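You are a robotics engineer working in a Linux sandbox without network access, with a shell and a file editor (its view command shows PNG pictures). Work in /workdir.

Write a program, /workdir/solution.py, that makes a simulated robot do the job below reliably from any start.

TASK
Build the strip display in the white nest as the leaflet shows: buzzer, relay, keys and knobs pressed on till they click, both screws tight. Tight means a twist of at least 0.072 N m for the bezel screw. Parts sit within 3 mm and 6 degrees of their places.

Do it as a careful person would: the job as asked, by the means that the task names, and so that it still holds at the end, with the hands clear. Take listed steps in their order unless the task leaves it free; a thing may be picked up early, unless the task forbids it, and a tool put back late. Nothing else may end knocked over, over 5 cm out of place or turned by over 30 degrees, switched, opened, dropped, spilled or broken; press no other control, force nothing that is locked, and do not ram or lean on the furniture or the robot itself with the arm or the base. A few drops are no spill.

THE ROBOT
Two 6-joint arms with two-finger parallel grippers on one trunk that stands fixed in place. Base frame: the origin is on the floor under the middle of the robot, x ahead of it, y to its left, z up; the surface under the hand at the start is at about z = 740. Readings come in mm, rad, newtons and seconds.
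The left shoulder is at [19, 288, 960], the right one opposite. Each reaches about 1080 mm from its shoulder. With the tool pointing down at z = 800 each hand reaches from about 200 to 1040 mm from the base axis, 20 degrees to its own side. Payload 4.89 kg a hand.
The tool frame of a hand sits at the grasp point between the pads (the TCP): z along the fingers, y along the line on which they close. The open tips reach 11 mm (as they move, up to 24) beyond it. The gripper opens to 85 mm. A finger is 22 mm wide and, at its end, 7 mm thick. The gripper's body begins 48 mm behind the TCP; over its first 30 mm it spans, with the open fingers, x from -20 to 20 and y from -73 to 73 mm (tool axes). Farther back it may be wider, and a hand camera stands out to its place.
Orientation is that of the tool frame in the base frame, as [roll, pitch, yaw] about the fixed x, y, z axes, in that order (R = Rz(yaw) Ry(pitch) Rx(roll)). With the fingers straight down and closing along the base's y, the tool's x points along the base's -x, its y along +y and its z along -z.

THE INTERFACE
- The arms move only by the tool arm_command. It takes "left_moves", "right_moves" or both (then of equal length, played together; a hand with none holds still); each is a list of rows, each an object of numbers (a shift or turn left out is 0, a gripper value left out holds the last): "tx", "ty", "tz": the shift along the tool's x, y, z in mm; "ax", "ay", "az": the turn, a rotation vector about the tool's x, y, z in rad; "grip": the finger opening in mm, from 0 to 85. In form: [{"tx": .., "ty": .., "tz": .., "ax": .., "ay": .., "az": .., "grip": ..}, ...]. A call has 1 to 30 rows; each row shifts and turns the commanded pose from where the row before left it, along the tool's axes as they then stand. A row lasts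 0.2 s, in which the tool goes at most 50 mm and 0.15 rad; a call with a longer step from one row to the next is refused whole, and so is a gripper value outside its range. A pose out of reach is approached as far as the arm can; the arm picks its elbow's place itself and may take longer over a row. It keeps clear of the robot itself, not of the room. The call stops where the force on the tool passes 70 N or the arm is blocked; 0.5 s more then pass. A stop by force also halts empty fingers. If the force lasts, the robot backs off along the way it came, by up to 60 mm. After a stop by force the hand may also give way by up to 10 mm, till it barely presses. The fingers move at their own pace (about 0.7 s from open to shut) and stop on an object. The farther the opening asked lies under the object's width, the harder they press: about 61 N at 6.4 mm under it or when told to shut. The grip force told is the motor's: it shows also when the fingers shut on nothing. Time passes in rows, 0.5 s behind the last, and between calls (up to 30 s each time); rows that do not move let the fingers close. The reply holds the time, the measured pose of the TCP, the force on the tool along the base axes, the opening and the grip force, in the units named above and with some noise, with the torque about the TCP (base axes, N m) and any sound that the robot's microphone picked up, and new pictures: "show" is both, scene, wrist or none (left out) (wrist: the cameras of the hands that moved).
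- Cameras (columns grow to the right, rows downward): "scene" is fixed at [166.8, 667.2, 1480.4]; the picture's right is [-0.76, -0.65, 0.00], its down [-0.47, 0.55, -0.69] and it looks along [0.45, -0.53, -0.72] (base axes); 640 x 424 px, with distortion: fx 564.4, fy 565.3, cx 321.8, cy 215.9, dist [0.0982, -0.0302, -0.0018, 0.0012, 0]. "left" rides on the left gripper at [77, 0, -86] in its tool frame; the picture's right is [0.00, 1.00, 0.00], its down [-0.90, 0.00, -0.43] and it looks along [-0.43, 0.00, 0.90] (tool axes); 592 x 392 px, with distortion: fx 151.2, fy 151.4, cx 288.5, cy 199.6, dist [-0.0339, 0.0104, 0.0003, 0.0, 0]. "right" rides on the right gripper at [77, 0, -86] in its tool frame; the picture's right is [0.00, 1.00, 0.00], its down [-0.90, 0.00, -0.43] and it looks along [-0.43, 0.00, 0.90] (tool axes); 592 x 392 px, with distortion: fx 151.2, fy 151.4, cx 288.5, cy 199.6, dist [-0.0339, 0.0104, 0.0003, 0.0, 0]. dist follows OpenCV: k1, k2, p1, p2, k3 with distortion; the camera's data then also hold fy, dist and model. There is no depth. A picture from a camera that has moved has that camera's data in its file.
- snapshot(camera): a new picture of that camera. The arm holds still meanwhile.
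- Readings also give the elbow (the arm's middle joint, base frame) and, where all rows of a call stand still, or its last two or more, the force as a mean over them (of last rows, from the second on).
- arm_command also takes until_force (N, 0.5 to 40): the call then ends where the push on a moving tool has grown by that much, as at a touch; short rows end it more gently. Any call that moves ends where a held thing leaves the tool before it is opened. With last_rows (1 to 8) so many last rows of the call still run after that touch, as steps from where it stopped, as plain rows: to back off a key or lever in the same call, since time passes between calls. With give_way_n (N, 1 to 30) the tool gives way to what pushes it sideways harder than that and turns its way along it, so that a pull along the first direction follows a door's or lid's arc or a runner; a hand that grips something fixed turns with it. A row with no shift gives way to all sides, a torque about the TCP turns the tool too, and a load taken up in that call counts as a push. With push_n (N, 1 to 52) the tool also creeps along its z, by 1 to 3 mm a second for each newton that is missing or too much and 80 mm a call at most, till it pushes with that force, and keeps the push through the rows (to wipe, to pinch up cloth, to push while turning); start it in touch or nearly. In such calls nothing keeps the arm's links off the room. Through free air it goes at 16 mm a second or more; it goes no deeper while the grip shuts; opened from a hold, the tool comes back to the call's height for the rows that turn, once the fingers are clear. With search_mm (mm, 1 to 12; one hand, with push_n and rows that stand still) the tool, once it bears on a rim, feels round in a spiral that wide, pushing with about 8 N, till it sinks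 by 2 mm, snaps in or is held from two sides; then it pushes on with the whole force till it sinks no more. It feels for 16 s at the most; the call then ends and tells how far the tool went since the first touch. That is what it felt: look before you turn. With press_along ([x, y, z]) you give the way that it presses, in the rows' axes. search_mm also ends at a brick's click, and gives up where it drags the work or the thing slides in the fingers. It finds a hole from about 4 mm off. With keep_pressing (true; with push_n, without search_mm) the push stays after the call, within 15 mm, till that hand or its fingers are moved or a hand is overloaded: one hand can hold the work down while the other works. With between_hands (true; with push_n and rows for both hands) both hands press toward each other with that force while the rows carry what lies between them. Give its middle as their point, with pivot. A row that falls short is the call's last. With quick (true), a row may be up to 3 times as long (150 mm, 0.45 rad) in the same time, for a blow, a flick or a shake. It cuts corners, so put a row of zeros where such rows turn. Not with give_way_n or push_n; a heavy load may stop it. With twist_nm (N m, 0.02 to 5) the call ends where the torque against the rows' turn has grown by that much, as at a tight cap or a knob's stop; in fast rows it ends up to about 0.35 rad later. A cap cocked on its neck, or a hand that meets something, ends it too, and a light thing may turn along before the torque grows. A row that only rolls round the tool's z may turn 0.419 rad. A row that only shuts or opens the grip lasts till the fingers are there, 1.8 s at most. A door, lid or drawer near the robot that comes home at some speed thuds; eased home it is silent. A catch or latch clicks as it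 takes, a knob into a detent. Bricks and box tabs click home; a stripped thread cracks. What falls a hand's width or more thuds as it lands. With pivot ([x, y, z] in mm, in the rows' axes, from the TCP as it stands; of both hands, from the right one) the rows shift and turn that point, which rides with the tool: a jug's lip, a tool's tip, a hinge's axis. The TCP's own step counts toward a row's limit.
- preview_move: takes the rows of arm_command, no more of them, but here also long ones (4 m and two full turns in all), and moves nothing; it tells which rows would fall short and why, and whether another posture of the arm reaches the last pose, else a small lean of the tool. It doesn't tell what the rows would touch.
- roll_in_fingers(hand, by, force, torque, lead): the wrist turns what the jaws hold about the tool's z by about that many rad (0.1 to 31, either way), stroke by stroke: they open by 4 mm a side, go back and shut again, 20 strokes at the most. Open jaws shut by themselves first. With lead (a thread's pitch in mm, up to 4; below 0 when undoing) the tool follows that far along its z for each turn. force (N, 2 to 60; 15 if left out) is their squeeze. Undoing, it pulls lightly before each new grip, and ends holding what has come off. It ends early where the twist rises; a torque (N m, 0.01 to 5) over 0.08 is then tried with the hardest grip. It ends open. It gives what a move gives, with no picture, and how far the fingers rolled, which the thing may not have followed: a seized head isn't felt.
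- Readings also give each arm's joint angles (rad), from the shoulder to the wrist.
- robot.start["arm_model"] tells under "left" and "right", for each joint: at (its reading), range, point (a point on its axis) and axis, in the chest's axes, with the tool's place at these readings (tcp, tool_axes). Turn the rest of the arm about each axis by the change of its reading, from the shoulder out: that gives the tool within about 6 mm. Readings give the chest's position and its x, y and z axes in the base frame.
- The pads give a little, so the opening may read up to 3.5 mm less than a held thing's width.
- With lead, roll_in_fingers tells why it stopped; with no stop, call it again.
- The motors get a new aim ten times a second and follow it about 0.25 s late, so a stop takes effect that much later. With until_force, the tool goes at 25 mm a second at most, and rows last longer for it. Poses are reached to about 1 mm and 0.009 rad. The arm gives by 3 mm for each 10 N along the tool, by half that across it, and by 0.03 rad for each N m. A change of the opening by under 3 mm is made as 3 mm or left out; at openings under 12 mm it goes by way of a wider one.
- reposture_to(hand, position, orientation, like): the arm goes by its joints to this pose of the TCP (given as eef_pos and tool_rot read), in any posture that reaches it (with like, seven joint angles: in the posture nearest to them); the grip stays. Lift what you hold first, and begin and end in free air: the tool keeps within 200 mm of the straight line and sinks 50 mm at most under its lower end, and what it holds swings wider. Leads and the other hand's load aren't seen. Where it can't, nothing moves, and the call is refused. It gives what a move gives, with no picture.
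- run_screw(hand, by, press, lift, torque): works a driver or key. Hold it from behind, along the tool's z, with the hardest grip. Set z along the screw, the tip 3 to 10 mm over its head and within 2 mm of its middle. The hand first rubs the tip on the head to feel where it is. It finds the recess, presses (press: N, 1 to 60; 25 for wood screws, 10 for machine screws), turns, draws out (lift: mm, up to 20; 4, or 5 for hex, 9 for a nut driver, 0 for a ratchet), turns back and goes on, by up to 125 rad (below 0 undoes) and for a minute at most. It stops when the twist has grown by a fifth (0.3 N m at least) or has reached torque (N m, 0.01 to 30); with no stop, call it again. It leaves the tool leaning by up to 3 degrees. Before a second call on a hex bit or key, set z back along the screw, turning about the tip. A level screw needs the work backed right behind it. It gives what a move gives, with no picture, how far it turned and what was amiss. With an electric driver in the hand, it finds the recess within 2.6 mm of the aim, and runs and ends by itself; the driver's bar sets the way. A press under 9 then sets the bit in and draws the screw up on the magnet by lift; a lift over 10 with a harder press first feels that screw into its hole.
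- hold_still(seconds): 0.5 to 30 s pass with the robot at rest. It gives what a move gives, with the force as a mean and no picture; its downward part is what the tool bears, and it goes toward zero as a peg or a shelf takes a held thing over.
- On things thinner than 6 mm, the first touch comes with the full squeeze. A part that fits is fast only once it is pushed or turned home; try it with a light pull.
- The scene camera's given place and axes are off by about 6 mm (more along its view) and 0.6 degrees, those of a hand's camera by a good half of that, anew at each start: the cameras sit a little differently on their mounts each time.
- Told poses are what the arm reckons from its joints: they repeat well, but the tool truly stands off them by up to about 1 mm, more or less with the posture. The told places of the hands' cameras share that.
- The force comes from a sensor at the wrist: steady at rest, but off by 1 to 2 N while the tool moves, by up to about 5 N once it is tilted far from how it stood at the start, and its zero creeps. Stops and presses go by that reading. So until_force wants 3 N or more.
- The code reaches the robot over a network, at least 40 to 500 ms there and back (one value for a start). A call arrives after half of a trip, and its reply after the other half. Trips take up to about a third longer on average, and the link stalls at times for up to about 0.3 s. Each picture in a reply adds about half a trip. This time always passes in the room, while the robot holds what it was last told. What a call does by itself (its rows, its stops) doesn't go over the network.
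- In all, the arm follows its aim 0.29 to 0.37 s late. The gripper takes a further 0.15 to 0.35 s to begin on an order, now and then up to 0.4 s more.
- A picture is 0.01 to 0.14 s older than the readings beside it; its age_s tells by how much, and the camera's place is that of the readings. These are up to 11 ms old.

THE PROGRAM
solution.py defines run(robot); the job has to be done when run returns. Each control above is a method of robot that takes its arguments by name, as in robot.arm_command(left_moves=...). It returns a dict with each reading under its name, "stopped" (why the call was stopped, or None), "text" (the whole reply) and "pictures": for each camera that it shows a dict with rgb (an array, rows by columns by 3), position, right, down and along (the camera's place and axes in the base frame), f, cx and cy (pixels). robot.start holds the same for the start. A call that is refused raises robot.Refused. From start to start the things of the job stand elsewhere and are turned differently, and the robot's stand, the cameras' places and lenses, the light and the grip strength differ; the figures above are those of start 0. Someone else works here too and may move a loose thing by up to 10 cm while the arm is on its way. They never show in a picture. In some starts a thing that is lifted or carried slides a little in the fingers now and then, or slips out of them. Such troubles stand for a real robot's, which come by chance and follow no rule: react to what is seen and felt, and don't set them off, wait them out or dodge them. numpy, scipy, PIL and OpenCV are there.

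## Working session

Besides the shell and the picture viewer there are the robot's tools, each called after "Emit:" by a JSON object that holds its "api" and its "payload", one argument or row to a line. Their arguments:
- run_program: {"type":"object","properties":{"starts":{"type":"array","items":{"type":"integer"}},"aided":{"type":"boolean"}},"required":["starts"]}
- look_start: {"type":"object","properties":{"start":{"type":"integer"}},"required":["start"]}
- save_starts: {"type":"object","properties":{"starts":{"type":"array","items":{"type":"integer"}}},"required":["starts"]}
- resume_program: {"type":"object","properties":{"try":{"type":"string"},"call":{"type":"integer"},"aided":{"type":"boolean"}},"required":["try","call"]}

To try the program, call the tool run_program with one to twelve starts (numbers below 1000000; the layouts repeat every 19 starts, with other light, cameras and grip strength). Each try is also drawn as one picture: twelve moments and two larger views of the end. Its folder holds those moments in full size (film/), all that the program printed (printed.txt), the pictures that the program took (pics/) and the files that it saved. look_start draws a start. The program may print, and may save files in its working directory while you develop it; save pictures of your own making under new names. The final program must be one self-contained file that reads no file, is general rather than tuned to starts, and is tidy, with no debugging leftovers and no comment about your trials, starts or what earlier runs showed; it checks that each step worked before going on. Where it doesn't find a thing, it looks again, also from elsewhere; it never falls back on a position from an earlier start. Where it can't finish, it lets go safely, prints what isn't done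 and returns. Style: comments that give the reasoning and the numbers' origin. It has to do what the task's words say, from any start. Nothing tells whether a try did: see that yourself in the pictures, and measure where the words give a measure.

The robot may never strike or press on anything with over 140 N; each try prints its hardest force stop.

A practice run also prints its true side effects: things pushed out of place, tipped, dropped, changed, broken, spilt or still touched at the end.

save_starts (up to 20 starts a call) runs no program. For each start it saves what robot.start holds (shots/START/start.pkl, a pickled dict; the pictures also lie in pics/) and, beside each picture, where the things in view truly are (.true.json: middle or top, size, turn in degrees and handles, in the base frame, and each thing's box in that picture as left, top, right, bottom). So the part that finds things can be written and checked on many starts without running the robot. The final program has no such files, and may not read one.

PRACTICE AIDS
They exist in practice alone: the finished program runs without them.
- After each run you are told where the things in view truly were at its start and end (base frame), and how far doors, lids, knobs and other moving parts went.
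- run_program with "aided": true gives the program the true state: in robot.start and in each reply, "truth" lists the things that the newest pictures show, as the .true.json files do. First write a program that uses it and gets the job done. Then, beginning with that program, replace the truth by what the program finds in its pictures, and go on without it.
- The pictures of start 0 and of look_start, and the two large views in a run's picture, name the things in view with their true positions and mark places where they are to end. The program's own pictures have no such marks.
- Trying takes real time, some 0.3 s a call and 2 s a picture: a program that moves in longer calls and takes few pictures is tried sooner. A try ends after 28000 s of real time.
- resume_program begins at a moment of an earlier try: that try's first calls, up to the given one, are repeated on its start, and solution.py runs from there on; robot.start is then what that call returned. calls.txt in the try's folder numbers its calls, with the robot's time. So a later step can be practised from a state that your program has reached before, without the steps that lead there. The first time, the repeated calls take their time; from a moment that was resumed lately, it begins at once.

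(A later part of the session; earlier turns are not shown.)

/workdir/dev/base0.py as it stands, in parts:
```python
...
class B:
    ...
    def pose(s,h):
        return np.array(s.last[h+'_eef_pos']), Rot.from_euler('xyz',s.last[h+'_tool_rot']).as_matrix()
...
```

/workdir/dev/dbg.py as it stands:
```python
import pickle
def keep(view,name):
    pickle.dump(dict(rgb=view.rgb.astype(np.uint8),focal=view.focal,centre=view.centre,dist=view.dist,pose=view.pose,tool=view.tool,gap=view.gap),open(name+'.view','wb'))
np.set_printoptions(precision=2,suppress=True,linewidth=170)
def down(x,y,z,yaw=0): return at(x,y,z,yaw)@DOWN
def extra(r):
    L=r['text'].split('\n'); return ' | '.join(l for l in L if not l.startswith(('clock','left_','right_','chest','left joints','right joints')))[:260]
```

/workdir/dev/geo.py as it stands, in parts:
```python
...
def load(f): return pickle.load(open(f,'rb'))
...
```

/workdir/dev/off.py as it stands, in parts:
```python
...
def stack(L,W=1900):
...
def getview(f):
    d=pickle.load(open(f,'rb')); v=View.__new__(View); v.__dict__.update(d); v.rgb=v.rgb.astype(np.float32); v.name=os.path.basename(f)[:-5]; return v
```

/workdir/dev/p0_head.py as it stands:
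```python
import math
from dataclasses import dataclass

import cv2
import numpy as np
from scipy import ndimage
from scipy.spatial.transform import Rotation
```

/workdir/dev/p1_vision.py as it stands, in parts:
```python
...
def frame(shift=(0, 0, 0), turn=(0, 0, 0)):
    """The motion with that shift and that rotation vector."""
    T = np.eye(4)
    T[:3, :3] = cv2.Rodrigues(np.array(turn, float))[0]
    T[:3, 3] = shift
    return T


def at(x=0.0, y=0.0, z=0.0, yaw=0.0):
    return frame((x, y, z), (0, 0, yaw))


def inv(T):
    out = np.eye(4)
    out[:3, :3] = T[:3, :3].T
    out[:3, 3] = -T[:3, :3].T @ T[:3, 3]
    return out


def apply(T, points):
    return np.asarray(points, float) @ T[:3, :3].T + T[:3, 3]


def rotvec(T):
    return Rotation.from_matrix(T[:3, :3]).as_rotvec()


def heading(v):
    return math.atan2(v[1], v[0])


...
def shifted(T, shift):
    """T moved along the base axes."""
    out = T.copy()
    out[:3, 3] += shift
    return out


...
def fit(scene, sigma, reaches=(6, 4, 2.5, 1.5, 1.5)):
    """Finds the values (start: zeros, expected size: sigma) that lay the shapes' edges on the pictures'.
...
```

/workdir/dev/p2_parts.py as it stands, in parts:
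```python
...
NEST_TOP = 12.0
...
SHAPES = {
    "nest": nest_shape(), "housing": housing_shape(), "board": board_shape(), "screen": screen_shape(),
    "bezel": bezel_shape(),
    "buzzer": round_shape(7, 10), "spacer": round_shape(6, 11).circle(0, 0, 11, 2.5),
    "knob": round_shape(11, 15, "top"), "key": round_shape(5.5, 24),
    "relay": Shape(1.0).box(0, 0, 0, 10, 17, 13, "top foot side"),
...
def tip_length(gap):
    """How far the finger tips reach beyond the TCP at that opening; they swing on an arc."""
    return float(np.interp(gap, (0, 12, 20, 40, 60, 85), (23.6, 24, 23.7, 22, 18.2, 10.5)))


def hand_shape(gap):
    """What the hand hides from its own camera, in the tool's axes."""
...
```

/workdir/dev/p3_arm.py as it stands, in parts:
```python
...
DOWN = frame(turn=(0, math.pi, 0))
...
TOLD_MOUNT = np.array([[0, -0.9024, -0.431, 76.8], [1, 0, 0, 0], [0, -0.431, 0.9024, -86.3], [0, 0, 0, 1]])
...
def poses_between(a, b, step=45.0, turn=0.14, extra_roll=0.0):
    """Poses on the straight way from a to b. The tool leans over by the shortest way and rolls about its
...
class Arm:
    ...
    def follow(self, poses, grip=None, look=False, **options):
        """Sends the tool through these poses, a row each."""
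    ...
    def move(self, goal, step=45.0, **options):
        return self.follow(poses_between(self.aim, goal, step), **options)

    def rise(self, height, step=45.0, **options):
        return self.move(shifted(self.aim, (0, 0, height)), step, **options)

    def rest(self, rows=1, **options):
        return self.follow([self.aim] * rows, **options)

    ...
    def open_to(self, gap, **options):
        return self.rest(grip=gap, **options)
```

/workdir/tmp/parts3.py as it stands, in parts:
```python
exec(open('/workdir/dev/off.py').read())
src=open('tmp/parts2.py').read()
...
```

```bash
cd /workdir; cat runs/010_start0/printed.txt; cat runs/010_start0/calls.txt | head -70; ls runs/010_start0; cat dev/off.py
```

```text
mount [ 77.02   2.64 -90.1 ] [635.04   0.47 739.  ] 0.9983065198983911
  refine [-0.1   0.26  0.04 -6.07] 0.98 332
housing gap 45.9 1.0 [ 1.1 -1.2  6.4] [ 1.56  0.24 35.45]
  inhand [  0.11  -1.82  -0.62 -16.21  -8.92  -2.36] 0.15 234
  err [-0.27  0.24] [-0.25  1.98 -2.95]
  touch [-0.44 -0.37  6.08] [0.6 0.  0.1] 
  refine [ 0.    1.79 -1.52  0.13] 0.51 331
  refine [  0.96   1.54  -0.09 -31.68] 1.0 428
board gap 22.0 60.8 [0.2 0.1 0.2] [ 0.31 -3.24 27.  ]
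  inhand [ 0.01  0.08 -0.13 -2.75  1.19  1.11] 0.94 270
[0.36 0.61 1.59 2.2  1.57 3.06]
  err [-7.68 60.98] [  -2.87    3.56 -444.46]
  touch [-60.08  -5.69  37.56] [ 0.3  0.2 -0.5] 
  refine [ 0.98  0.38  2.21 -0.36] 0.31 427
  refine [-0.    0.18 -0.6   0.04] 1.0 62
buzzer gap 13.9 36.9 [0.5 0.3 0.4] [ 1.56 -4.33 30.5 ]
  inhand [  0.65  -0.56  -1.47   0.68 -10.36   0.  ] 0.77 43
  err [-0.67  5.87] [ -3.23  -1.24 -44.26]
  touch [-56.6    1.52  29.99] [ 0.9 -0.4  0.7] stopped in row 7 (left hand): the force 
  press 10 [-56.39   1.75  29.89] [ 0.2 -1.   8.9] 
  press 20 [-56.04   2.42  28.79] [-3.2  0.1 21.6] 
  press 30 [-55.84   2.78  28.79] [-5.6  1.6 29.9] 
  press 40 [-55.72   2.99  27.59] [-5.6  0.8 36.9] 
tilt 0 38.10000000000002 24.0
tilt 0.5 38.60000000000002 26.33566241001518
tilt 0.785 28.899999999999977 24.75239545217182
tilt 0.95 28.299999999999955 22.90796469981632
tilt -0.5 39.200000000000045 26.33566241001518
tilt -0.7 39.5 25.442607054442323
1 2.1 s arm_command
2 4.1 s arm_command
3 6.0 s arm_command
4 8.1 s arm_command
5 11.8 s arm_command
6 15.4 s arm_command
7 19.1 s arm_command
8 22.6 s arm_command
9 23.8 s arm_command
10 27.1 s arm_command
11 28.3 s arm_command
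12 31.6 s arm_command
13 33.1 s arm_command
14 34.7 s arm_command
15 36.7 s arm_command
16 38.4 s arm_command
17 41.5 s arm_command
18 43.0 s arm_command
19 47.7 s arm_command
20 49.5 s arm_command
21 50.9 s arm_command
22 52.4 s arm_command
23 55.8 s arm_command
24 57.4 s arm_command
25 59.4 s arm_command
26 61.3 s arm_command
27 63.0 s arm_command
28 66.6 s arm_command
29 69.4 s arm_command
30 71.2 s arm_command
31 72.5 s arm_command
32 79.4 s arm_command
33 80.6 s arm_command
34 82.1 s arm_command
35 83.5 s arm_command
36 87.0 s arm_command
37 90.4 s arm_command
38 92.7 s arm_command
39 94.2 s arm_command
40 96.4 s arm_command
41 99.1 s arm_command
42 100.9 s arm_command
43 102.8 s arm_command
44 104.3 s arm_command
45 106.5 s arm_command
46 108.5 s arm_command
47 110.4 s arm_command
48 112.4 s arm_command
49 114.4 s arm_command
50 117.0 s arm_command
51 118.3 s arm_command
52 120.6 s arm_command
53 122.7 s arm_command
54 126.4 s arm_command
55 128.0 s arm_command
56 130.6 s arm_command
57 132.1 s arm_command
58 134.4 s arm_command
59 136.0 s arm_command
60 138.1 s arm_command
61 139.7 s arm_command
62 143.6 s arm_command
63 145.1 s arm_command
64 147.3 s arm_command
65 148.9 s arm_command
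66 150.2 s arm_command
board_grip.view
board_hover.view
board_in.view
board_over.view
buzzer_grip.view
buzzer_hover.view
buzzer_in.view
buzzer_over.view
calls.txt
film
film.png
housing_grip.view
housing_hover.view
housing_in.view
housing_over.view
pics
printed.txt
solution.py
"offline helpers"
import pickle,glob,sys,os
exec(open('/workdir/dev/p0_head.py').read()); exec(open('/workdir/dev/p1_vision.py').read())
np.set_printoptions(precision=2,suppress=True,linewidth=170)
a_=math.asin(0.431)
MOUNT0=np.eye(4); MOUNT0[:3,:3]=np.array([[0,1,0],[-math.cos(a_),0,-math.sin(a_)],[-math.sin(a_),0,math.cos(a_)]]).T; MOUNT0[:3,3]=[76.8,0,-86.3]
def loadview(f):
    p=pickle.load(open(f,'rb')); v=View(p); T=v.pose@inv(MOUNT0); T[:3,3]=p['tcp'][0]; v.tool=T; v.gap=p['gap']; v.pose=T@MOUNT0; v.name=os.path.basename(f)[:-4]; return v
def cover(gap):
    s=Shape()
    for k in (-1,1):
        s.box(0,k*(gap/2+5),-18,25,24,11,''); s.box(0,k*(gap/2+14),-60,-16,40,36,'')
    s.box(0,0,-100,-45,75,150,'')
    return s
def overlay(view,items,s=4,roi=None):
    im=view.rgb[...,::-1].astype(np.uint8); pts=[]
    for shape,pose,covers in items:
        _,points,uv,n,sg=seen_edges(view,shape,pose,covers); pts.append(uv)
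    uv=np.vstack(pts)
    if roi is None: roi=[max(0,int(uv[:,0].min())-8),max(0,int(uv[:,1].min())-8),int(uv[:,0].max())+8,int(uv[:,1].max())+8]
    im=cv2.resize(im[roi[1]:roi[3],roi[0]:roi[2]],None,fx=s,fy=s,interpolation=cv2.INTER_CUBIC)
    for p in (uv-roi[:2]+.5)*s-.5: cv2.circle(im,(int(round(p[0]*16)),int(round(p[1]*16))),12,(255,0,255),-1,cv2.LINE_AA,4)
    return im
def stack(L,W=1900):
    rows=[];cur=[]
    for im in L:
        if cur and sum(c.shape[1] for c in cur)+im.shape[1]>W: rows.append(cur); cur=[]
        cur.append(im)
    rows.append(cur); out=[]
    w=max(sum(c.shape[1] for c in r) for r in rows)
    for r in rows:
        h=max(c.shape[0] for c in r); x=np.hstack([cv2.copyMakeBorder(c,0,h-c.shape[0],0,0,0) for c in r]); out.append(cv2.copyMakeBorder(x,0,0,0,w-x.shape[1],0))
    return np.vstack(out)
def ortho(view,T,w,h,s):
    a=(np.arange(int(w*s))+.5)/s-w/2; b=h/2-(np.arange(int(h*s))+.5)/s
    P=np.stack(np.broadcast_arrays(a[None],b[:,None],0.),-1)
    return np.clip(view.sample(view.project(apply(T,P)),cv2.INTER_CUBIC),0,255)[...,::-1].astype(np.uint8)
def bundle(build,P,free,scene,sig,reaches=(5,3,2,1.5,1.5,1.5)):
    """build(P)->dict of shapes; scene(x)-> list of (view,key,pose,covers). fits x and P[free]"""
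    P=dict(P); x=np.zeros(len(sig)); sig=np.r_[sig,[3.0]*len(free)]; P0=np.array([P[k] for k in free],float)
    for reach in reaches:
        S=build(P); marks=[];st=[]
        for view,key,pose,covers in scene(x):
            idx,points,uv,n,sg=seen_edges(view,S[key],pose,covers); off,s=find_edges(view,uv,n,sg,reach)
            marks.append((idx,inv(pose)[:3,3],n,uv+off[:,None]*n,len(S[key].edges(inv(pose)[:3,3])[0]))); st.append(s)
        st=np.concatenate(st)
        def mis(x,S):
            out=[]
            for (view,key,pose,_),(idx,eye,n,goal,N) in zip(scene(x),marks):
                pts=S[key].edges(eye)[0]; assert len(pts)==N
                out.append(((view.pixels(apply(pose,pts[idx]))-goal)*n).sum(1))
            return np.concatenate(out)
        r=mis(x,S); J=[(mis(x+1e-4*np.eye(len(x))[i],S)-r)/1e-4 for i in range(len(x))]
        for k in free:
            try: J.append((mis(x,build({**P,k:P[k]+1e-4}))-r)/1e-4)
            except AssertionError: J.append((mis(x,build({**P,k:P[k]-1e-4}))-r)/-1e-4)
        J=np.array(J).T; trust=np.clip((st-2)/6,0,1)/.16; step=np.zeros(J.shape[1]); cur=np.r_[x,np.array([P[k] for k in free])-P0]
        for sc in (reach,reach/2,reach/3,reach/4,reach/4):
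            w=trust/(1+((r+J@step)/sc)**2); info=J.T@(J*w[:,None])+np.diag(sig**-2.); step=-np.linalg.solve(info,J.T@(w*r)+cur/sig**2)
        x=x+step[:len(x)]
        for k,d in zip(free,step[len(x):]): P[k]+=d
        rr=r+J@step
    sd=np.sqrt(np.diag(np.linalg.inv(info)))
    print('n',len(rr),'share',np.mean((abs(rr)<1)&(st>3)).round(3),'mad',np.median(abs(rr[st>3])).round(3))
    print(' '.join(f'{k}={P[k]:.2f}({s:.2f})' for k,s in zip(free,sd[len(x):])))
    return x,P,sd
def getview(f):
    d=pickle.load(open(f,'rb')); v=View.__new__(View); v.__dict__.update(d); v.rgb=v.rgb.astype(np.float32); v.name=os.path.basename(f)[:-5]; return v
```

```bash
cd /workdir; cat > tmp/v1.py <<'E'
exec(open('/workdir/dev/off.py').read())
import sys
d=sys.argv[1]; names=sys.argv[2:]
L=[]
for n in names:
    v=getview(f'{d}/{n}.view'); im=cv2.resize(v.rgb[...,::-1].astype(np.uint8),None,fx=1.6,fy=1.6,interpolation=cv2.INTER_CUBIC)
    cv2.putText(im,n,(5,20),0,.6,(0,255,255),2); L.append(im); print(n,v.tool[:3,3],v.gap,round(heading(-v.tool[:3,0]),3))
cv2.imwrite('tmp/o.png',stack(L))
E
python3 tmp/v1.py runs/010_start0 housing_over housing_grip board_over board_grip buzzer_over buzzer_grip
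```

```text
housing_over [748.4 304.5 795. ] 61.7 -0.228
housing_grip [690.5 317.5 774.5] 45.9 -0.236
board_over [654.  354.2 795.1] 27.9 0.02
board_grip [592.8 354.2 765.9] 22.0 -0.014
buzzer_over [781.4  86.4 802.5] 26.0 -0.136
buzzer_grip [719.8  92.4 768.9] 13.9 -0.074
```

View /workdir/tmp/o.png

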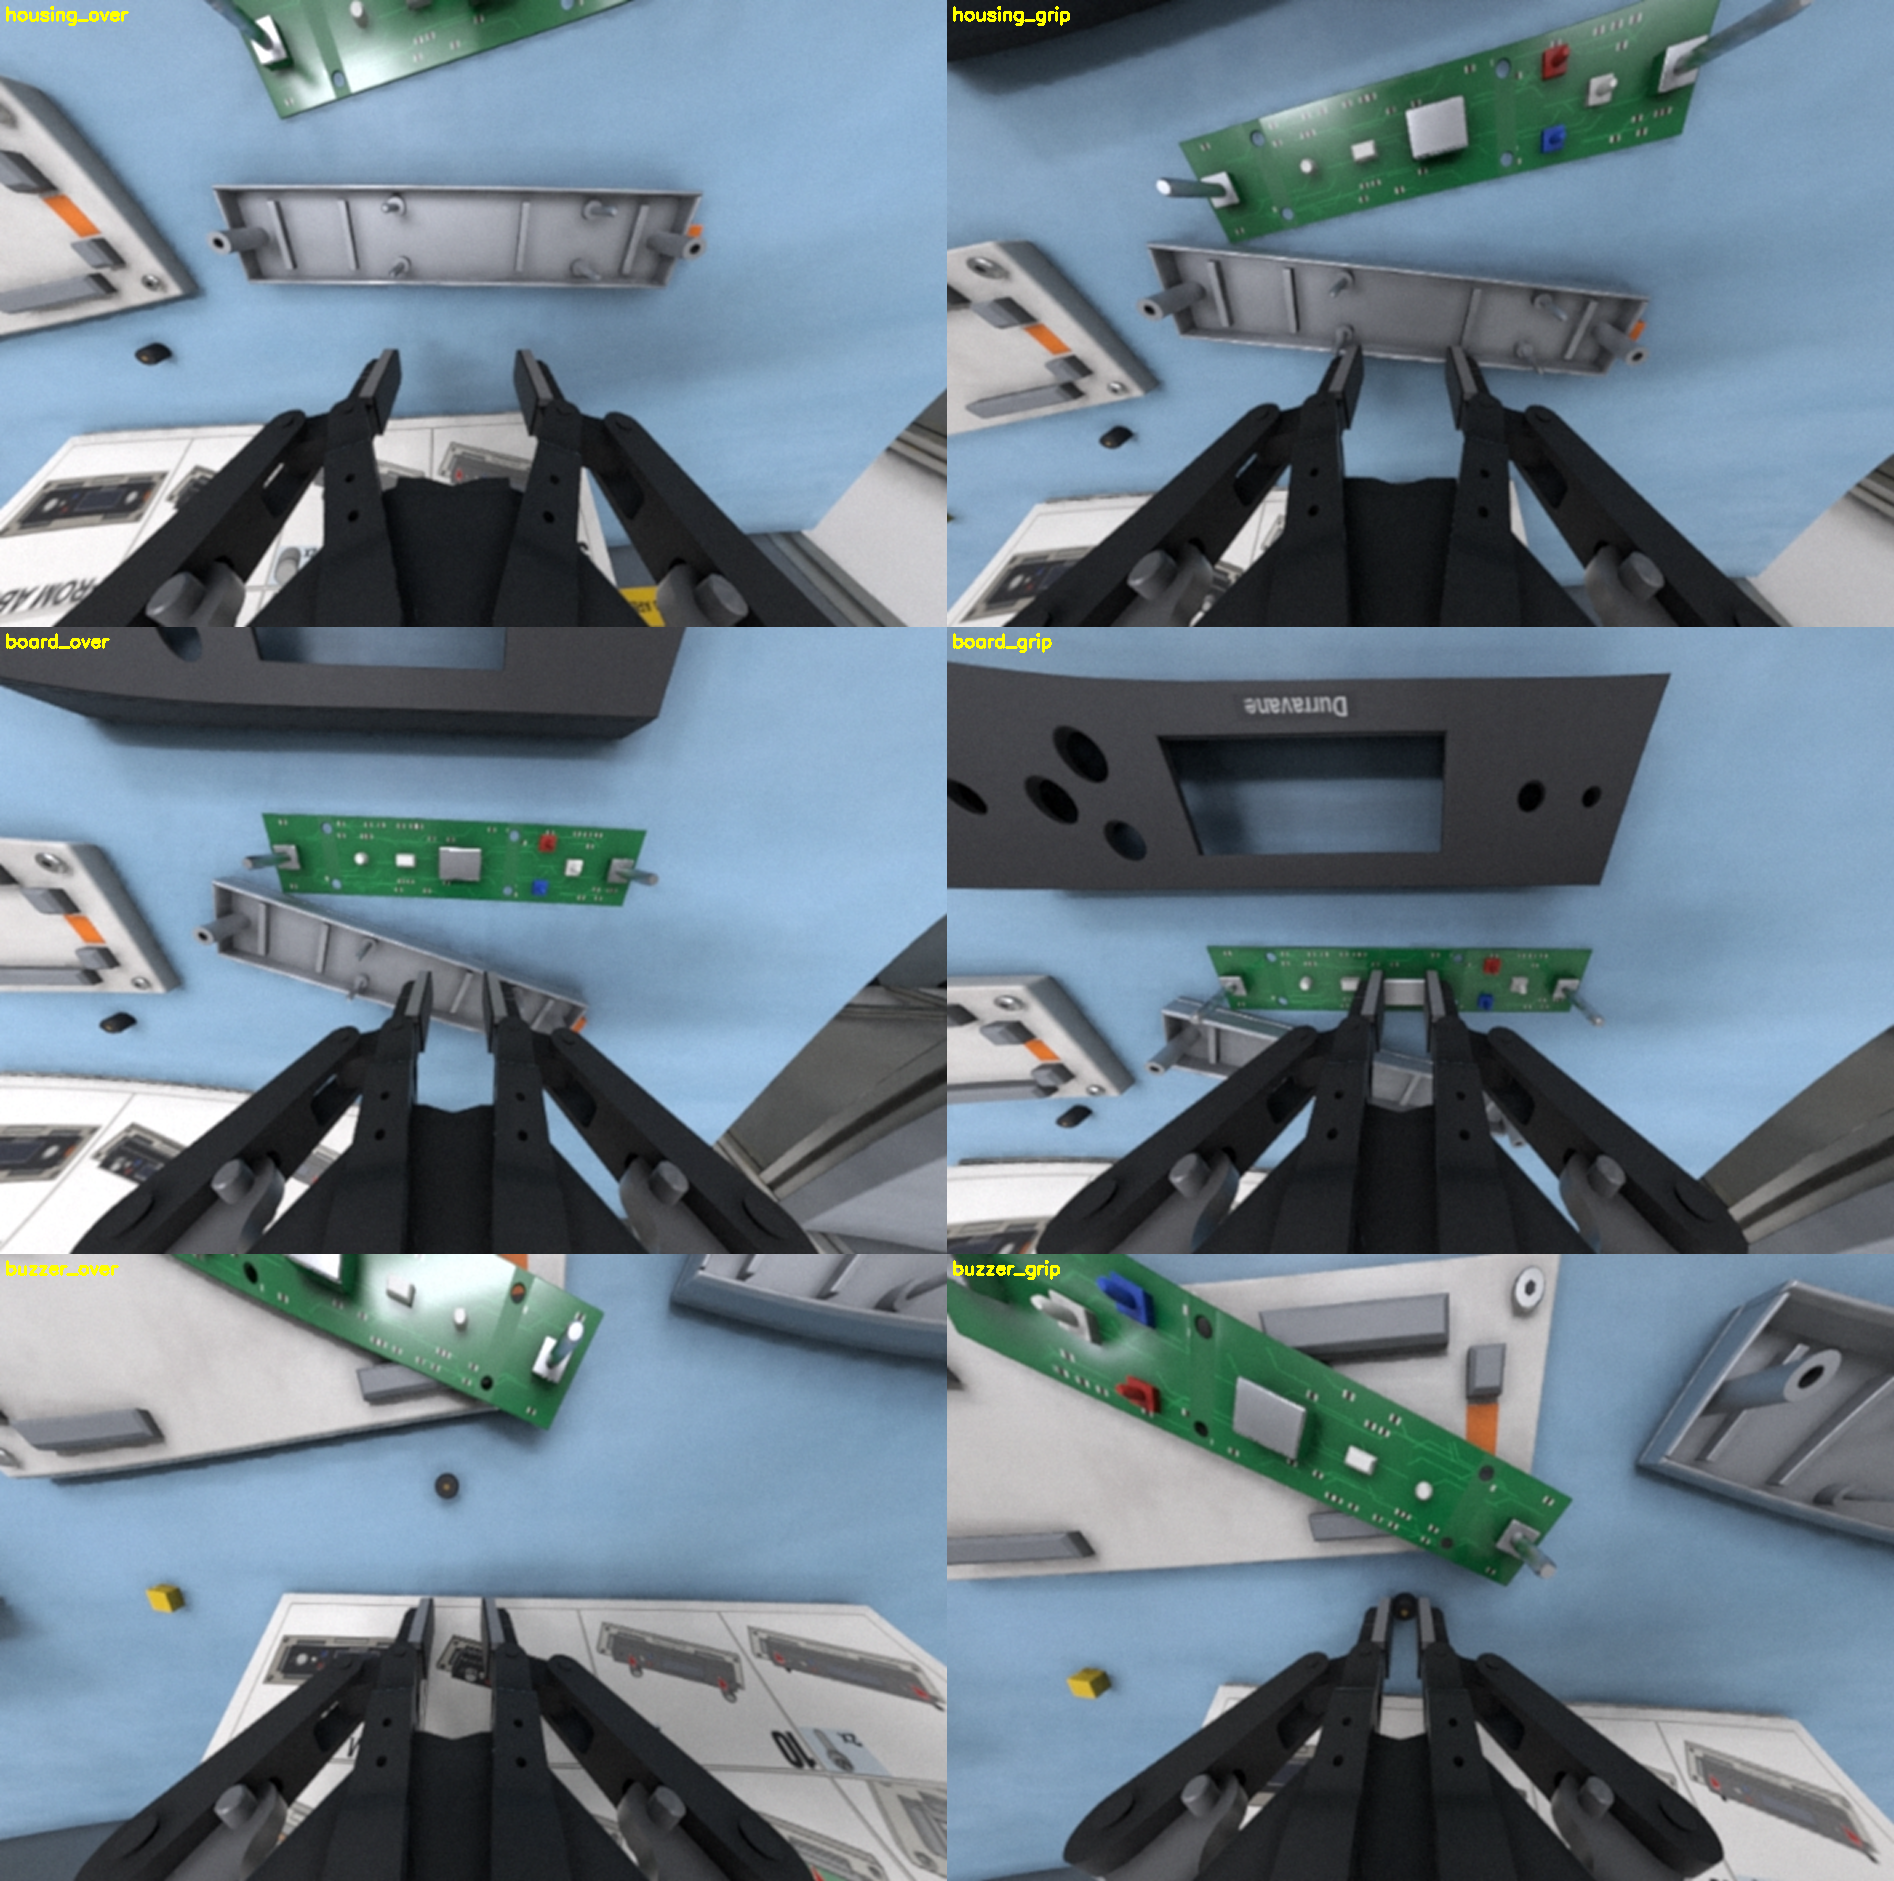

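```bash
cd /workdir; df -h . | tail -1; du -sh runs/010_start0; ls runs/010_start0/pics | head -5; python3 - <<'E'
import json,glob
seen={}
for f in glob.glob('shots/0/pics/*.true.json'):
    d=json.load(open(f))
    L=d if isinstance(d,list) else d.get('things',d)
    for t in L: seen[t['name']]=t
for k,t in seen.items(): print({a:b for a,b in t.items() if a!='box'})
E
```

```text
/dev/vda        252G  1.7G   80G   2% /
19M	runs/010_start0
000_left.json
000_left.png
000_right.json
000_right.png
000_scene.json
{'name': 'rear housing', 'centre': [690.0, 324.0, 755.0], 'size': [254.0, 51.0, 30.0], 'yaw': -103.0, 'tilt': 0, 'foot_top_z': [740.0, 770.0]}
{'name': 'circuit board', 'centre': [594.0, 350.0, 757.0], 'size': [208.0, 43.0, 34.0], 'yaw': 91.0, 'tilt': 0, 'foot_top_z': [740.0, 774.0]}
{'name': 'orange spacer', 'centre': [447.0, 200.0, 745.0], 'size': [12.0, 12.0, 11.0], 'yaw': 54.0, 'tilt': 0, 'foot_top_z': [740.0, 751.0]}
{'name': 'screen module', 'centre': [599.0, -215.0, 744.0], 'size': [114.0, 43.0, 8.0], 'yaw': -151.0, 'tilt': 0, 'foot_top_z': [740.0, 748.0]}
{'name': 'front bezel', 'centre': [505.0, 305.0, 752.0], 'size': [249.0, 58.0, 24.0], 'yaw': -90.0, 'tilt': 0, 'foot_top_z': [740.0, 764.0]}
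{'name': 'round buzzer', 'centre': [718.0, 88.0, 745.0], 'size': [14.0, 14.0, 10.0], 'yaw': -45.0, 'tilt': 0, 'foot_top_z': [740.0, 750.0]}
{'name': 'yellow relay', 'centre': [767.0, -131.0, 745.0], 'size': [17.0, 13.0, 10.0], 'yaw': -20.0, 'tilt': 0, 'foot_top_z': [740.0, 750.0]}
{'name': 'red key cap', 'centre': [622.0, -288.0, 745.0], 'size': [11.0, 11.0, 24.0], 'yaw': 157.0, 'tilt': 90, 'foot_top_z': [740.0, 751.0]}
{'name': 'blue key cap', 'centre': [422.0, 34.0, 745.0], 'size': [11.0, 11.0, 24.0], 'yaw': 164.0, 'tilt': 90, 'foot_top_z': [740.0, 751.0]}
{'name': 'white key cap', 'centre': [550.0, -356.0, 745.0], 'size': [11.0, 11.0, 24.0], 'yaw': -55.0, 'tilt': 90, 'foot_top_z': [740.0, 751.0]}
{'name': 'bezel screw', 'centre': [403.0, -34.0, 743.0], 'size': [9.0, 9.0, 20.0], 'yaw': -131.0, 'tilt': 76, 'foot_top_z': [735.0, 751.0]}
{'name': 'silver knob', 'centre': [472.0, 107.0, 747.0], 'size': [23.0, 23.0, 15.0], 'yaw': -19.0, 'tilt': 0, 'foot_top_z': [740.0, 755.0]}
```

```bash
cd /workdir; python3 - <<'E'
import json,glob
seen={}
for f in glob.glob('shots/0/pics/*.true.json'):
    d=json.load(open(f))
    L=d if isinstance(d,list) else d.get('things',d)
    for t in L: seen[t['name'],tuple(t['centre'])]=t
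for k,t in seen.items():
    if 'spacer' in k[0] or 'screw' in k[0] or 'knob' in k[0]: print(k,t['yaw'],t['tilt'])
E
cat > dev/x2.py <<'E'
import os
def covers(a,v): return [(hand_shape(v.gap),inv(a.mount))]
def calibrate(a,N0):
    V=[]
    for u,v,yaw,z in ((-80,0,0,65),(80,0,0,65),(40,0,-1.57,65),(0,30,0,130),(-40,0,1.57,65)):
        T=N0@at(u,v,z,yaw+math.pi/2)@DOWN@at(-60)
        a.move(T,look=True,grip=85); V.append(a.view)
    a.move(N0@at(0,0,60,math.pi/2)@DOWN,grip=0); a.move(N0@at(0,0,41,math.pi/2)@DOWN); a.rise(-12,.7,until_force=3)
    N0=N0.copy(); N0[2,3]=a.pose[2,3]-tip_length(0)-NEST_TOP; a.rise(40)
    def scene(x):
        M=TOLD_MOUNT@frame(x[:3],x[3:6]); N=N0@at(x[6],x[7],0,x[8])
        return [(v,SHAPES['nest'],inv(v.tool@M)@N,[(hand_shape(v.gap),inv(M))]) for v in V]
    f=fit(scene,[4,4,4,.01,.01,.01,10,10,.05],(10,7,4,2.5,1.5,1.5)); x=f.values
    a.mount=TOLD_MOUNT@frame(x[:3],x[3:6]); a.nest=N0@at(x[6],x[7],0,x[8]); print('mount',a.mount[:3,3],a.nest[:3,3],f.share)
def refine(a,shape,T,sig=(3,3,.5,.05),cov=(),reaches=(5,3,2,1.5,1.5)):
    v=a.view; C=inv(v.pose)
    f=fit(lambda x:[(v,shape,C@T@at(*x),covers(a,v)+[(s,C@P) for s,P in cov])],sig,reaches)
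    print('  refine',f.values*[1,1,1,1000],round(f.share,2),f.count); return T@at(*f.values)
def inhand(a,shape,H):
    v=a.view; C=inv(a.mount)
    f=fit(lambda x:[(v,shape,C@H@frame(x[:3],x[3:]),covers(a,v))],[1,1,1,.02,.02,.02],(3,2,1.5,1.5))
    print('  inhand',f.values*[1,1,1,1e3,1e3,1e3],round(f.share,2),f.count); return H@frame(f.values[:3],f.values[3:])
def travel(a,G,z=830,**k):
    P=[];c=a.aim
    for w in (shifted(c,(0,0,max(0,z-c[2,3]))),shifted(G,(0,0,max(0,z-G[2,3]))),G):
        P+=poses_between(c,w); c=w
    return a.follow(P,**k)
def pick(a,name,T,grip_at,yaw,width,low,under=6.4,kind=None):
    G=lambda T,z: at(*apply(T,grip_at)[:2],z,yaw(T))@DOWN
    travel(a,G(T,795)@at(-60),look=True,grip=width+12); keep(a.view,name+'_over')
    T=refine(a,SHAPES[kind or name],T); tz=T[2,3]
    g=G(T,tz+low+tip_length(width)); a.move(shifted(g,(0,0,15))); a.move(g,3,until_force=5)
    r=a.open_to(max(0,width-under),look=True); keep(a.view,name+'_grip'); H=inv(a.pose)@T
    print(name,'gap',a.gap,r[a.side+'_gripper_force'],a.force,H[:3,3]); H[1,3]-=apply(H,grip_at)[1]
    a.rise(30,10); return H
def down_to(a,name,G,H,hover,depth=6):
    a.move(shifted(G@inv(H),(0,0,hover)),10); print('  err',(a.pose@H)[:2,3]-G[:2,3],1000*rotvec(a.pose@H@inv(G)))
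    r=a.rise(-hover-depth,1,until_force=4); print('  touch',(inv(a.nest)@a.pose@H)[:3,3],a.force,extra(r))
def press(a,H,n,rows=5,**k):
    r=a.rest(rows,push_n=n,**k); print('  press',n,(inv(a.nest)@a.pose@H)[:3,3],a.force,extra(r))
def check(a,name,x=0,yaw=math.pi/2):
    a.move(a.nest@at(x,0,75,yaw)@DOWN@at(-60),look=True,grip=85); keep(a.view,name+'_in')
def run(robot):
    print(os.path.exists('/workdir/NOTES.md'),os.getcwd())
    L,R=Arm(robot,'left'),Arm(robot,'right')
    R.move(down(500,-450,1050)); a=L
    a.move(down(600,0,900)); calibrate(a,at(635,0,740,-math.pi/2)); N=a.nest; z=N[2,3]
    along=lambda T: heading(T[:3,0])
    H=pick(a,'housing',at(689,318,z,math.radians(-103)),(0,0,0),along,50,2,4)
    travel(a,N@at(0,0,40)@inv(H),look=True); keep(a.view,'housing_hover'); H=inhand(a,SHAPES['housing'],H)
    down_to(a,'housing',N@at(0,0,12),H,12); a.open_to(62); a.rise(50)
    check(a,'housing'); A=refine(a,SHAPES['housing'],N@at(0,0,12)); print(inv(N)@A)
    H=pick(a,'board',at(594,350,z,math.radians(91)),(2.9,0,0),along,16,3.5)
    travel(a,down(600,200,840,0))
    travel(a,A@at(0,0,40)@inv(H),look=True); keep(a.view,'board_hover'); H=inhand(a,SHAPES['board'],H); print(a.joints)
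    down_to(a,'board',A@at(0,0,6),H,28,3); a.open_to(28); a.rise(50)
    check(a,'board'); B=refine(a,SHAPES['board'],A@at(0,0,6),(2,2,3,.02)); print((inv(N)@B)[:3,3])
    H=pick(a,'buzzer',at(718,88,z),(0,0,0),lambda T:-1.57,14,2)
    H[:3,:3]=DOWN[:3,:3]
    travel(a,B@at(-52,0,22)@inv(H),look=True); keep(a.view,'buzzer_hover'); inhand(a,SHAPES['buzzer'],H)
    down_to(a,'buzzer',B@at(-52,0,2),H,10,3)
    for n in (10,20,30,40): press(a,H,n)
    a.open_to(26); a.rise(50); check(a,'buzzer')
    H=pick(a,'relay',at(767,-131,z,math.radians(-20)),(0,0,0),along,13,2)
    travel(a,B@at(-27.5,0,22)@inv(H),look=True); keep(a.view,'relay_hover'); inhand(a,SHAPES['relay'],H)
    down_to(a,'relay',B@at(-27.5,0,2),H,10,3)
    for n in (10,20,30,40): press(a,H,n)
    a.open_to(26); a.rise(50); check(a,'relay')
    for i,(x,y,zz,yaw,t) in enumerate(((58,0,50,1.57,.0),(58,0,50,0,0),(58,10,55,1.57,.5),(58,0,50,3,0))):
        a.move(N@at(x,y,zz+15,yaw)@DOWN@frame(turn=(0,t,0))@at(-45),look=True); keep(a.view,'sw%d'%i)
    travel(a,down(500,-30,900),grip=0)
    for t in (0,.5,.785,.95,-.5,-.7):
        G=at(660,280,0,0)@frame(turn=(0,t,0))@DOWN; G[2,3]=z+(24*math.cos(t)+11*abs(math.sin(t)))+5
        travel(a,G,grip=12); a.rise(-14,.7,until_force=3); print('tilt',t,a.pose[2,3]-z,24*math.cos(t)+11*abs(math.sin(t)))
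    a.rise(60)
E
cat > mk.sh <<'E'
#!/bin/bash
cd /workdir/dev; cat p0_head.py p1_vision.py p2_parts.py p3_arm.py dbg.py "$@" > ../solution.py
E
chmod +x mk.sh; ./mk.sh x2.py
```

```text
('orange spacer', (455.0, -40.0, 745.0)) -80.0 0
('orange spacer', (429.0, -160.0, 745.0)) 143.0 0
('orange spacer', (520.0, -121.0, 745.0)) 100.0 0
('orange spacer', (447.0, 200.0, 745.0)) 54.0 0
('bezel screw', (536.0, 59.0, 743.0)) 120.0 81
('bezel screw', (403.0, -34.0, 743.0)) -131.0 76
('silver knob', (472.0, 107.0, 747.0)) -19.0 0
```

Emit:
{"api": "run_program", "payload": {
  "starts": [0],
  "aided": true
}}

```text
start 0: the program ran to its end; ended at 206 s after 82 calls; force stops 0; side effects: none; picture: runs/011_start0/film.png
truly, at the start (base frame, mm): rear housing middle [690.0, 324.0, 755.0], turned -103.0 degrees; circuit board middle [594.0, 350.0, 757.0], turned 91.0 degrees; orange spacer middle [455.0, -40.0, 745.0], turned -80.0 degrees; orange spacer middle [429.0, -160.0, 745.0], turned 143.0 degrees; orange spacer middle [520.0, -121.0, 745.0], turned 100.0 degrees; orange spacer middle [447.0, 200.0, 745.0], turned 54.0 degrees; screen module middle [599.0, -215.0, 744.0], turned -151.0 degrees; front bezel middle [505.0, 305.0, 752.0], turned -90.0 degrees; round buzzer middle [718.0, 88.0, 745.0], turned -45.0 degrees; yellow relay middle [767.0, -131.0, 745.0], turned -20.0 degrees; red key cap middle [622.0, -288.0, 745.0], turned 157.0 degrees; blue key cap middle [422.0, 34.0, 745.0], turned 164.0 degrees; white key cap middle [550.0, -356.0, 745.0], turned -55.0 degrees; bezel screw middle [536.0, 59.0, 743.0], turned 120.0 degrees; bezel screw middle [403.0, -34.0, 743.0], turned -131.0 degrees; silver knob middle [472.0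, 107.0, 747.0], turned -19.0 degrees
truly, at the end (base frame, mm): rear housing middle [635.0, 6.0, 767.0], turned -90.0 degrees; circuit board middle [636.0, 1.0, 778.0], turned -90.0 degrees; orange spacer middle [455.0, -40.0, 745.0], turned -80.0 degrees; orange spacer middle [429.0, -160.0, 745.0], turned 143.0 degrees; orange spacer middle [520.0, -121.0, 745.0], turned 100.0 degrees; orange spacer middle [447.0, 200.0, 745.0], turned 54.0 degrees; screen module middle [599.0, -215.0, 744.0], turned -151.0 degrees; front bezel middle [505.0, 305.0, 752.0], turned -90.0 degrees; round buzzer middle [636.0, 53.0, 768.0], turned -45.0 degrees; yellow relay middle [767.0, -131.0, 745.0], turned -20.0 degrees; red key cap middle [622.0, -288.0, 745.0], turned 157.0 degrees; blue key cap middle [422.0, 34.0, 745.0], turned 164.0 degrees; white key cap middle [550.0, -356.0, 745.0], turned -55.0 degrees; bezel screw middle [536.0, 59.0, 743.0], turned 120.0 degrees; bezel screw middle [403.0, -34.0, 743.0], turned -131.0 degrees; silver knob middle [472.0, 107.0, 747.0], turned -19.0 degrees
True /workdir/runs/011_start0
mount [ 77.02   2.64 -90.1 ] [635.04   0.47 739.  ] 0.9983065198983911
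  refine [-0.   -0.05  0.9  -7.88] 1.0 184
housing gap 51.1 36.0 [-0.2  0.5  0.7] [-0.1  -0.45 22.1 ]
  inhand [ 0.52 -0.46 -0.75 -6.89  3.42 -4.67] 0.99 170
  err [-0.01  0.32] [ 3.28  3.59 -3.75]
  touch [ 0.13  0.09 16.94] [-0.2 -0.7 -2.3] stopped in row 11 (left hand): the force on the tool changed by as much as was asked; the commanded pose now lies on the row's line, as far along as the tool got
  refine [ 0.35  0.07 -0.17  1.03] 0.99 332
[[ 1.   -0.    0.    0.35]
 [ 0.    1.    0.    0.07]
 [ 0.    0.    1.   11.83]
 [ 0.    0.    0.    1.  ]]
  refine [ 0.53 -0.02  0.03 -2.5 ] 0.99 343
board gap 16.1 40.7 [ 0.  -0.2  0.3] [ 3.5  -0.34 27.48]
  inhand [ 0.45 -0.01 -0.11 15.3   4.89 -0.78] 0.99 200
[ 0.45  0.71  1.46  2.17  1.57 -1.12]
  err [0.51 0.24] [ 2.21 -2.9   3.69]
  touch [-0.   -0.1  20.82] [0.6 0.2 0.3] stopped in row 28 (left hand): the force on the tool changed by as much as was asked; the commanded pose now lies on the row's line, as far along as the tool got
  refine [-1.06  0.19  2.76  6.24] 0.85 428
[-0.71  0.27 20.59]
  refine [-0.39  0.1  -0.4   0.03] 1.0 61
buzzer gap 13.9 50.8 [0.3 0.  0.4] [ 0.31 -0.11 26.  ]
  inhand [ 0.88  0.27 -1.51  4.8  -9.19  0.  ] 0.62 42
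  err [-0.32 -0.27] [ 0.   -0.59 -2.01]
  touch [-52.44  -0.13  23.8 ] [0.5 0.2 1.3] stopped in row 12 (left hand): the force on the tool changed by as much as was asked; the commanded pose now lies on the row's line, as far along as the tool got
  press 10 [-52.44  -0.    23.7 ] [-2.   1.6  9.8] 
  press 20 [-52.44   0.1   23.5 ] [-5.   3.1 20.3] 
  press 30 [-52.44   0.25  22.3 ] [-7.7  3.9 30.9] heard: snap
  press 40 [-52.04   0.15  20.7 ] [-10.1   5.7  39.7] 
  refine [  0.28   0.01  -0.58 -20.41] 0.99 100
relay gap 7.1 0.1 [ 0.5 -0.2  0.3] [-15.77  -7.83  39.74]
  inhand [ 0.38  0.    0.54 -1.19  7.69  1.81] 0.56 18
  err [-9.92  4.88] [-3.59 -1.46 14.49]
  touch [-32.89  -9.66  27.06] [0.5 0.  0.4] 
  press 10 [-32.71  -7.27  16.46] [ 0.3  2.  13.4] 
  press 20 [-32.82  -6.06  16.16] [ 2.3  1.7 20. ] 
  press 30 [-33.13  -2.82  14.74] [ 7.6  1.4 27.8] 
  press 40 [-33.14  -4.14  15.74] [-2.8  4.3 47.5] 
tilt 0 24.399999999999977 24.0
tilt 0.5 26.5 26.33566241001518
tilt 0.785 24.600000000000023 24.75239545217182
tilt 0.95 22.799999999999955 22.90796469981632
tilt -0.5 26.600000000000023 26.33566241001518
tilt -0.7 26.100000000000023 25.442607054442323
```

```bash
cd /workdir; ls runs/011_start0; python3 tmp/v1.py runs/011_start0 housing_hover board_in buzzer_hover relay_over relay_grip relay_in
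```

```text
board_grip.view
board_hover.view
board_in.view
board_over.view
buzzer_grip.view
buzzer_hover.view
buzzer_in.view
buzzer_over.view
calls.txt
film
film.png
housing_grip.view
housing_hover.view
housing_in.view
housing_over.view
pics
printed.txt
relay_grip.view
relay_hover.view
relay_in.view
relay_over.view
solution.py
sw0.view
sw1.view
sw2.view
sw3.view
housing_hover [635.3   0.  800.9] 51.1 -1.572
board_in [694.7   0.3 813.8] 85.2 -0.001
buzzer_hover [634.1  52.8 807.5] 13.9 -1.564
relay_over [ 801.8 -125.5  819.8] 24.5 -0.29
relay_grip [ 755.1 -118.5  778.2] 7.1 -0.334
relay_in [692.5   0.5 797.2] 84.9 -0.001
```

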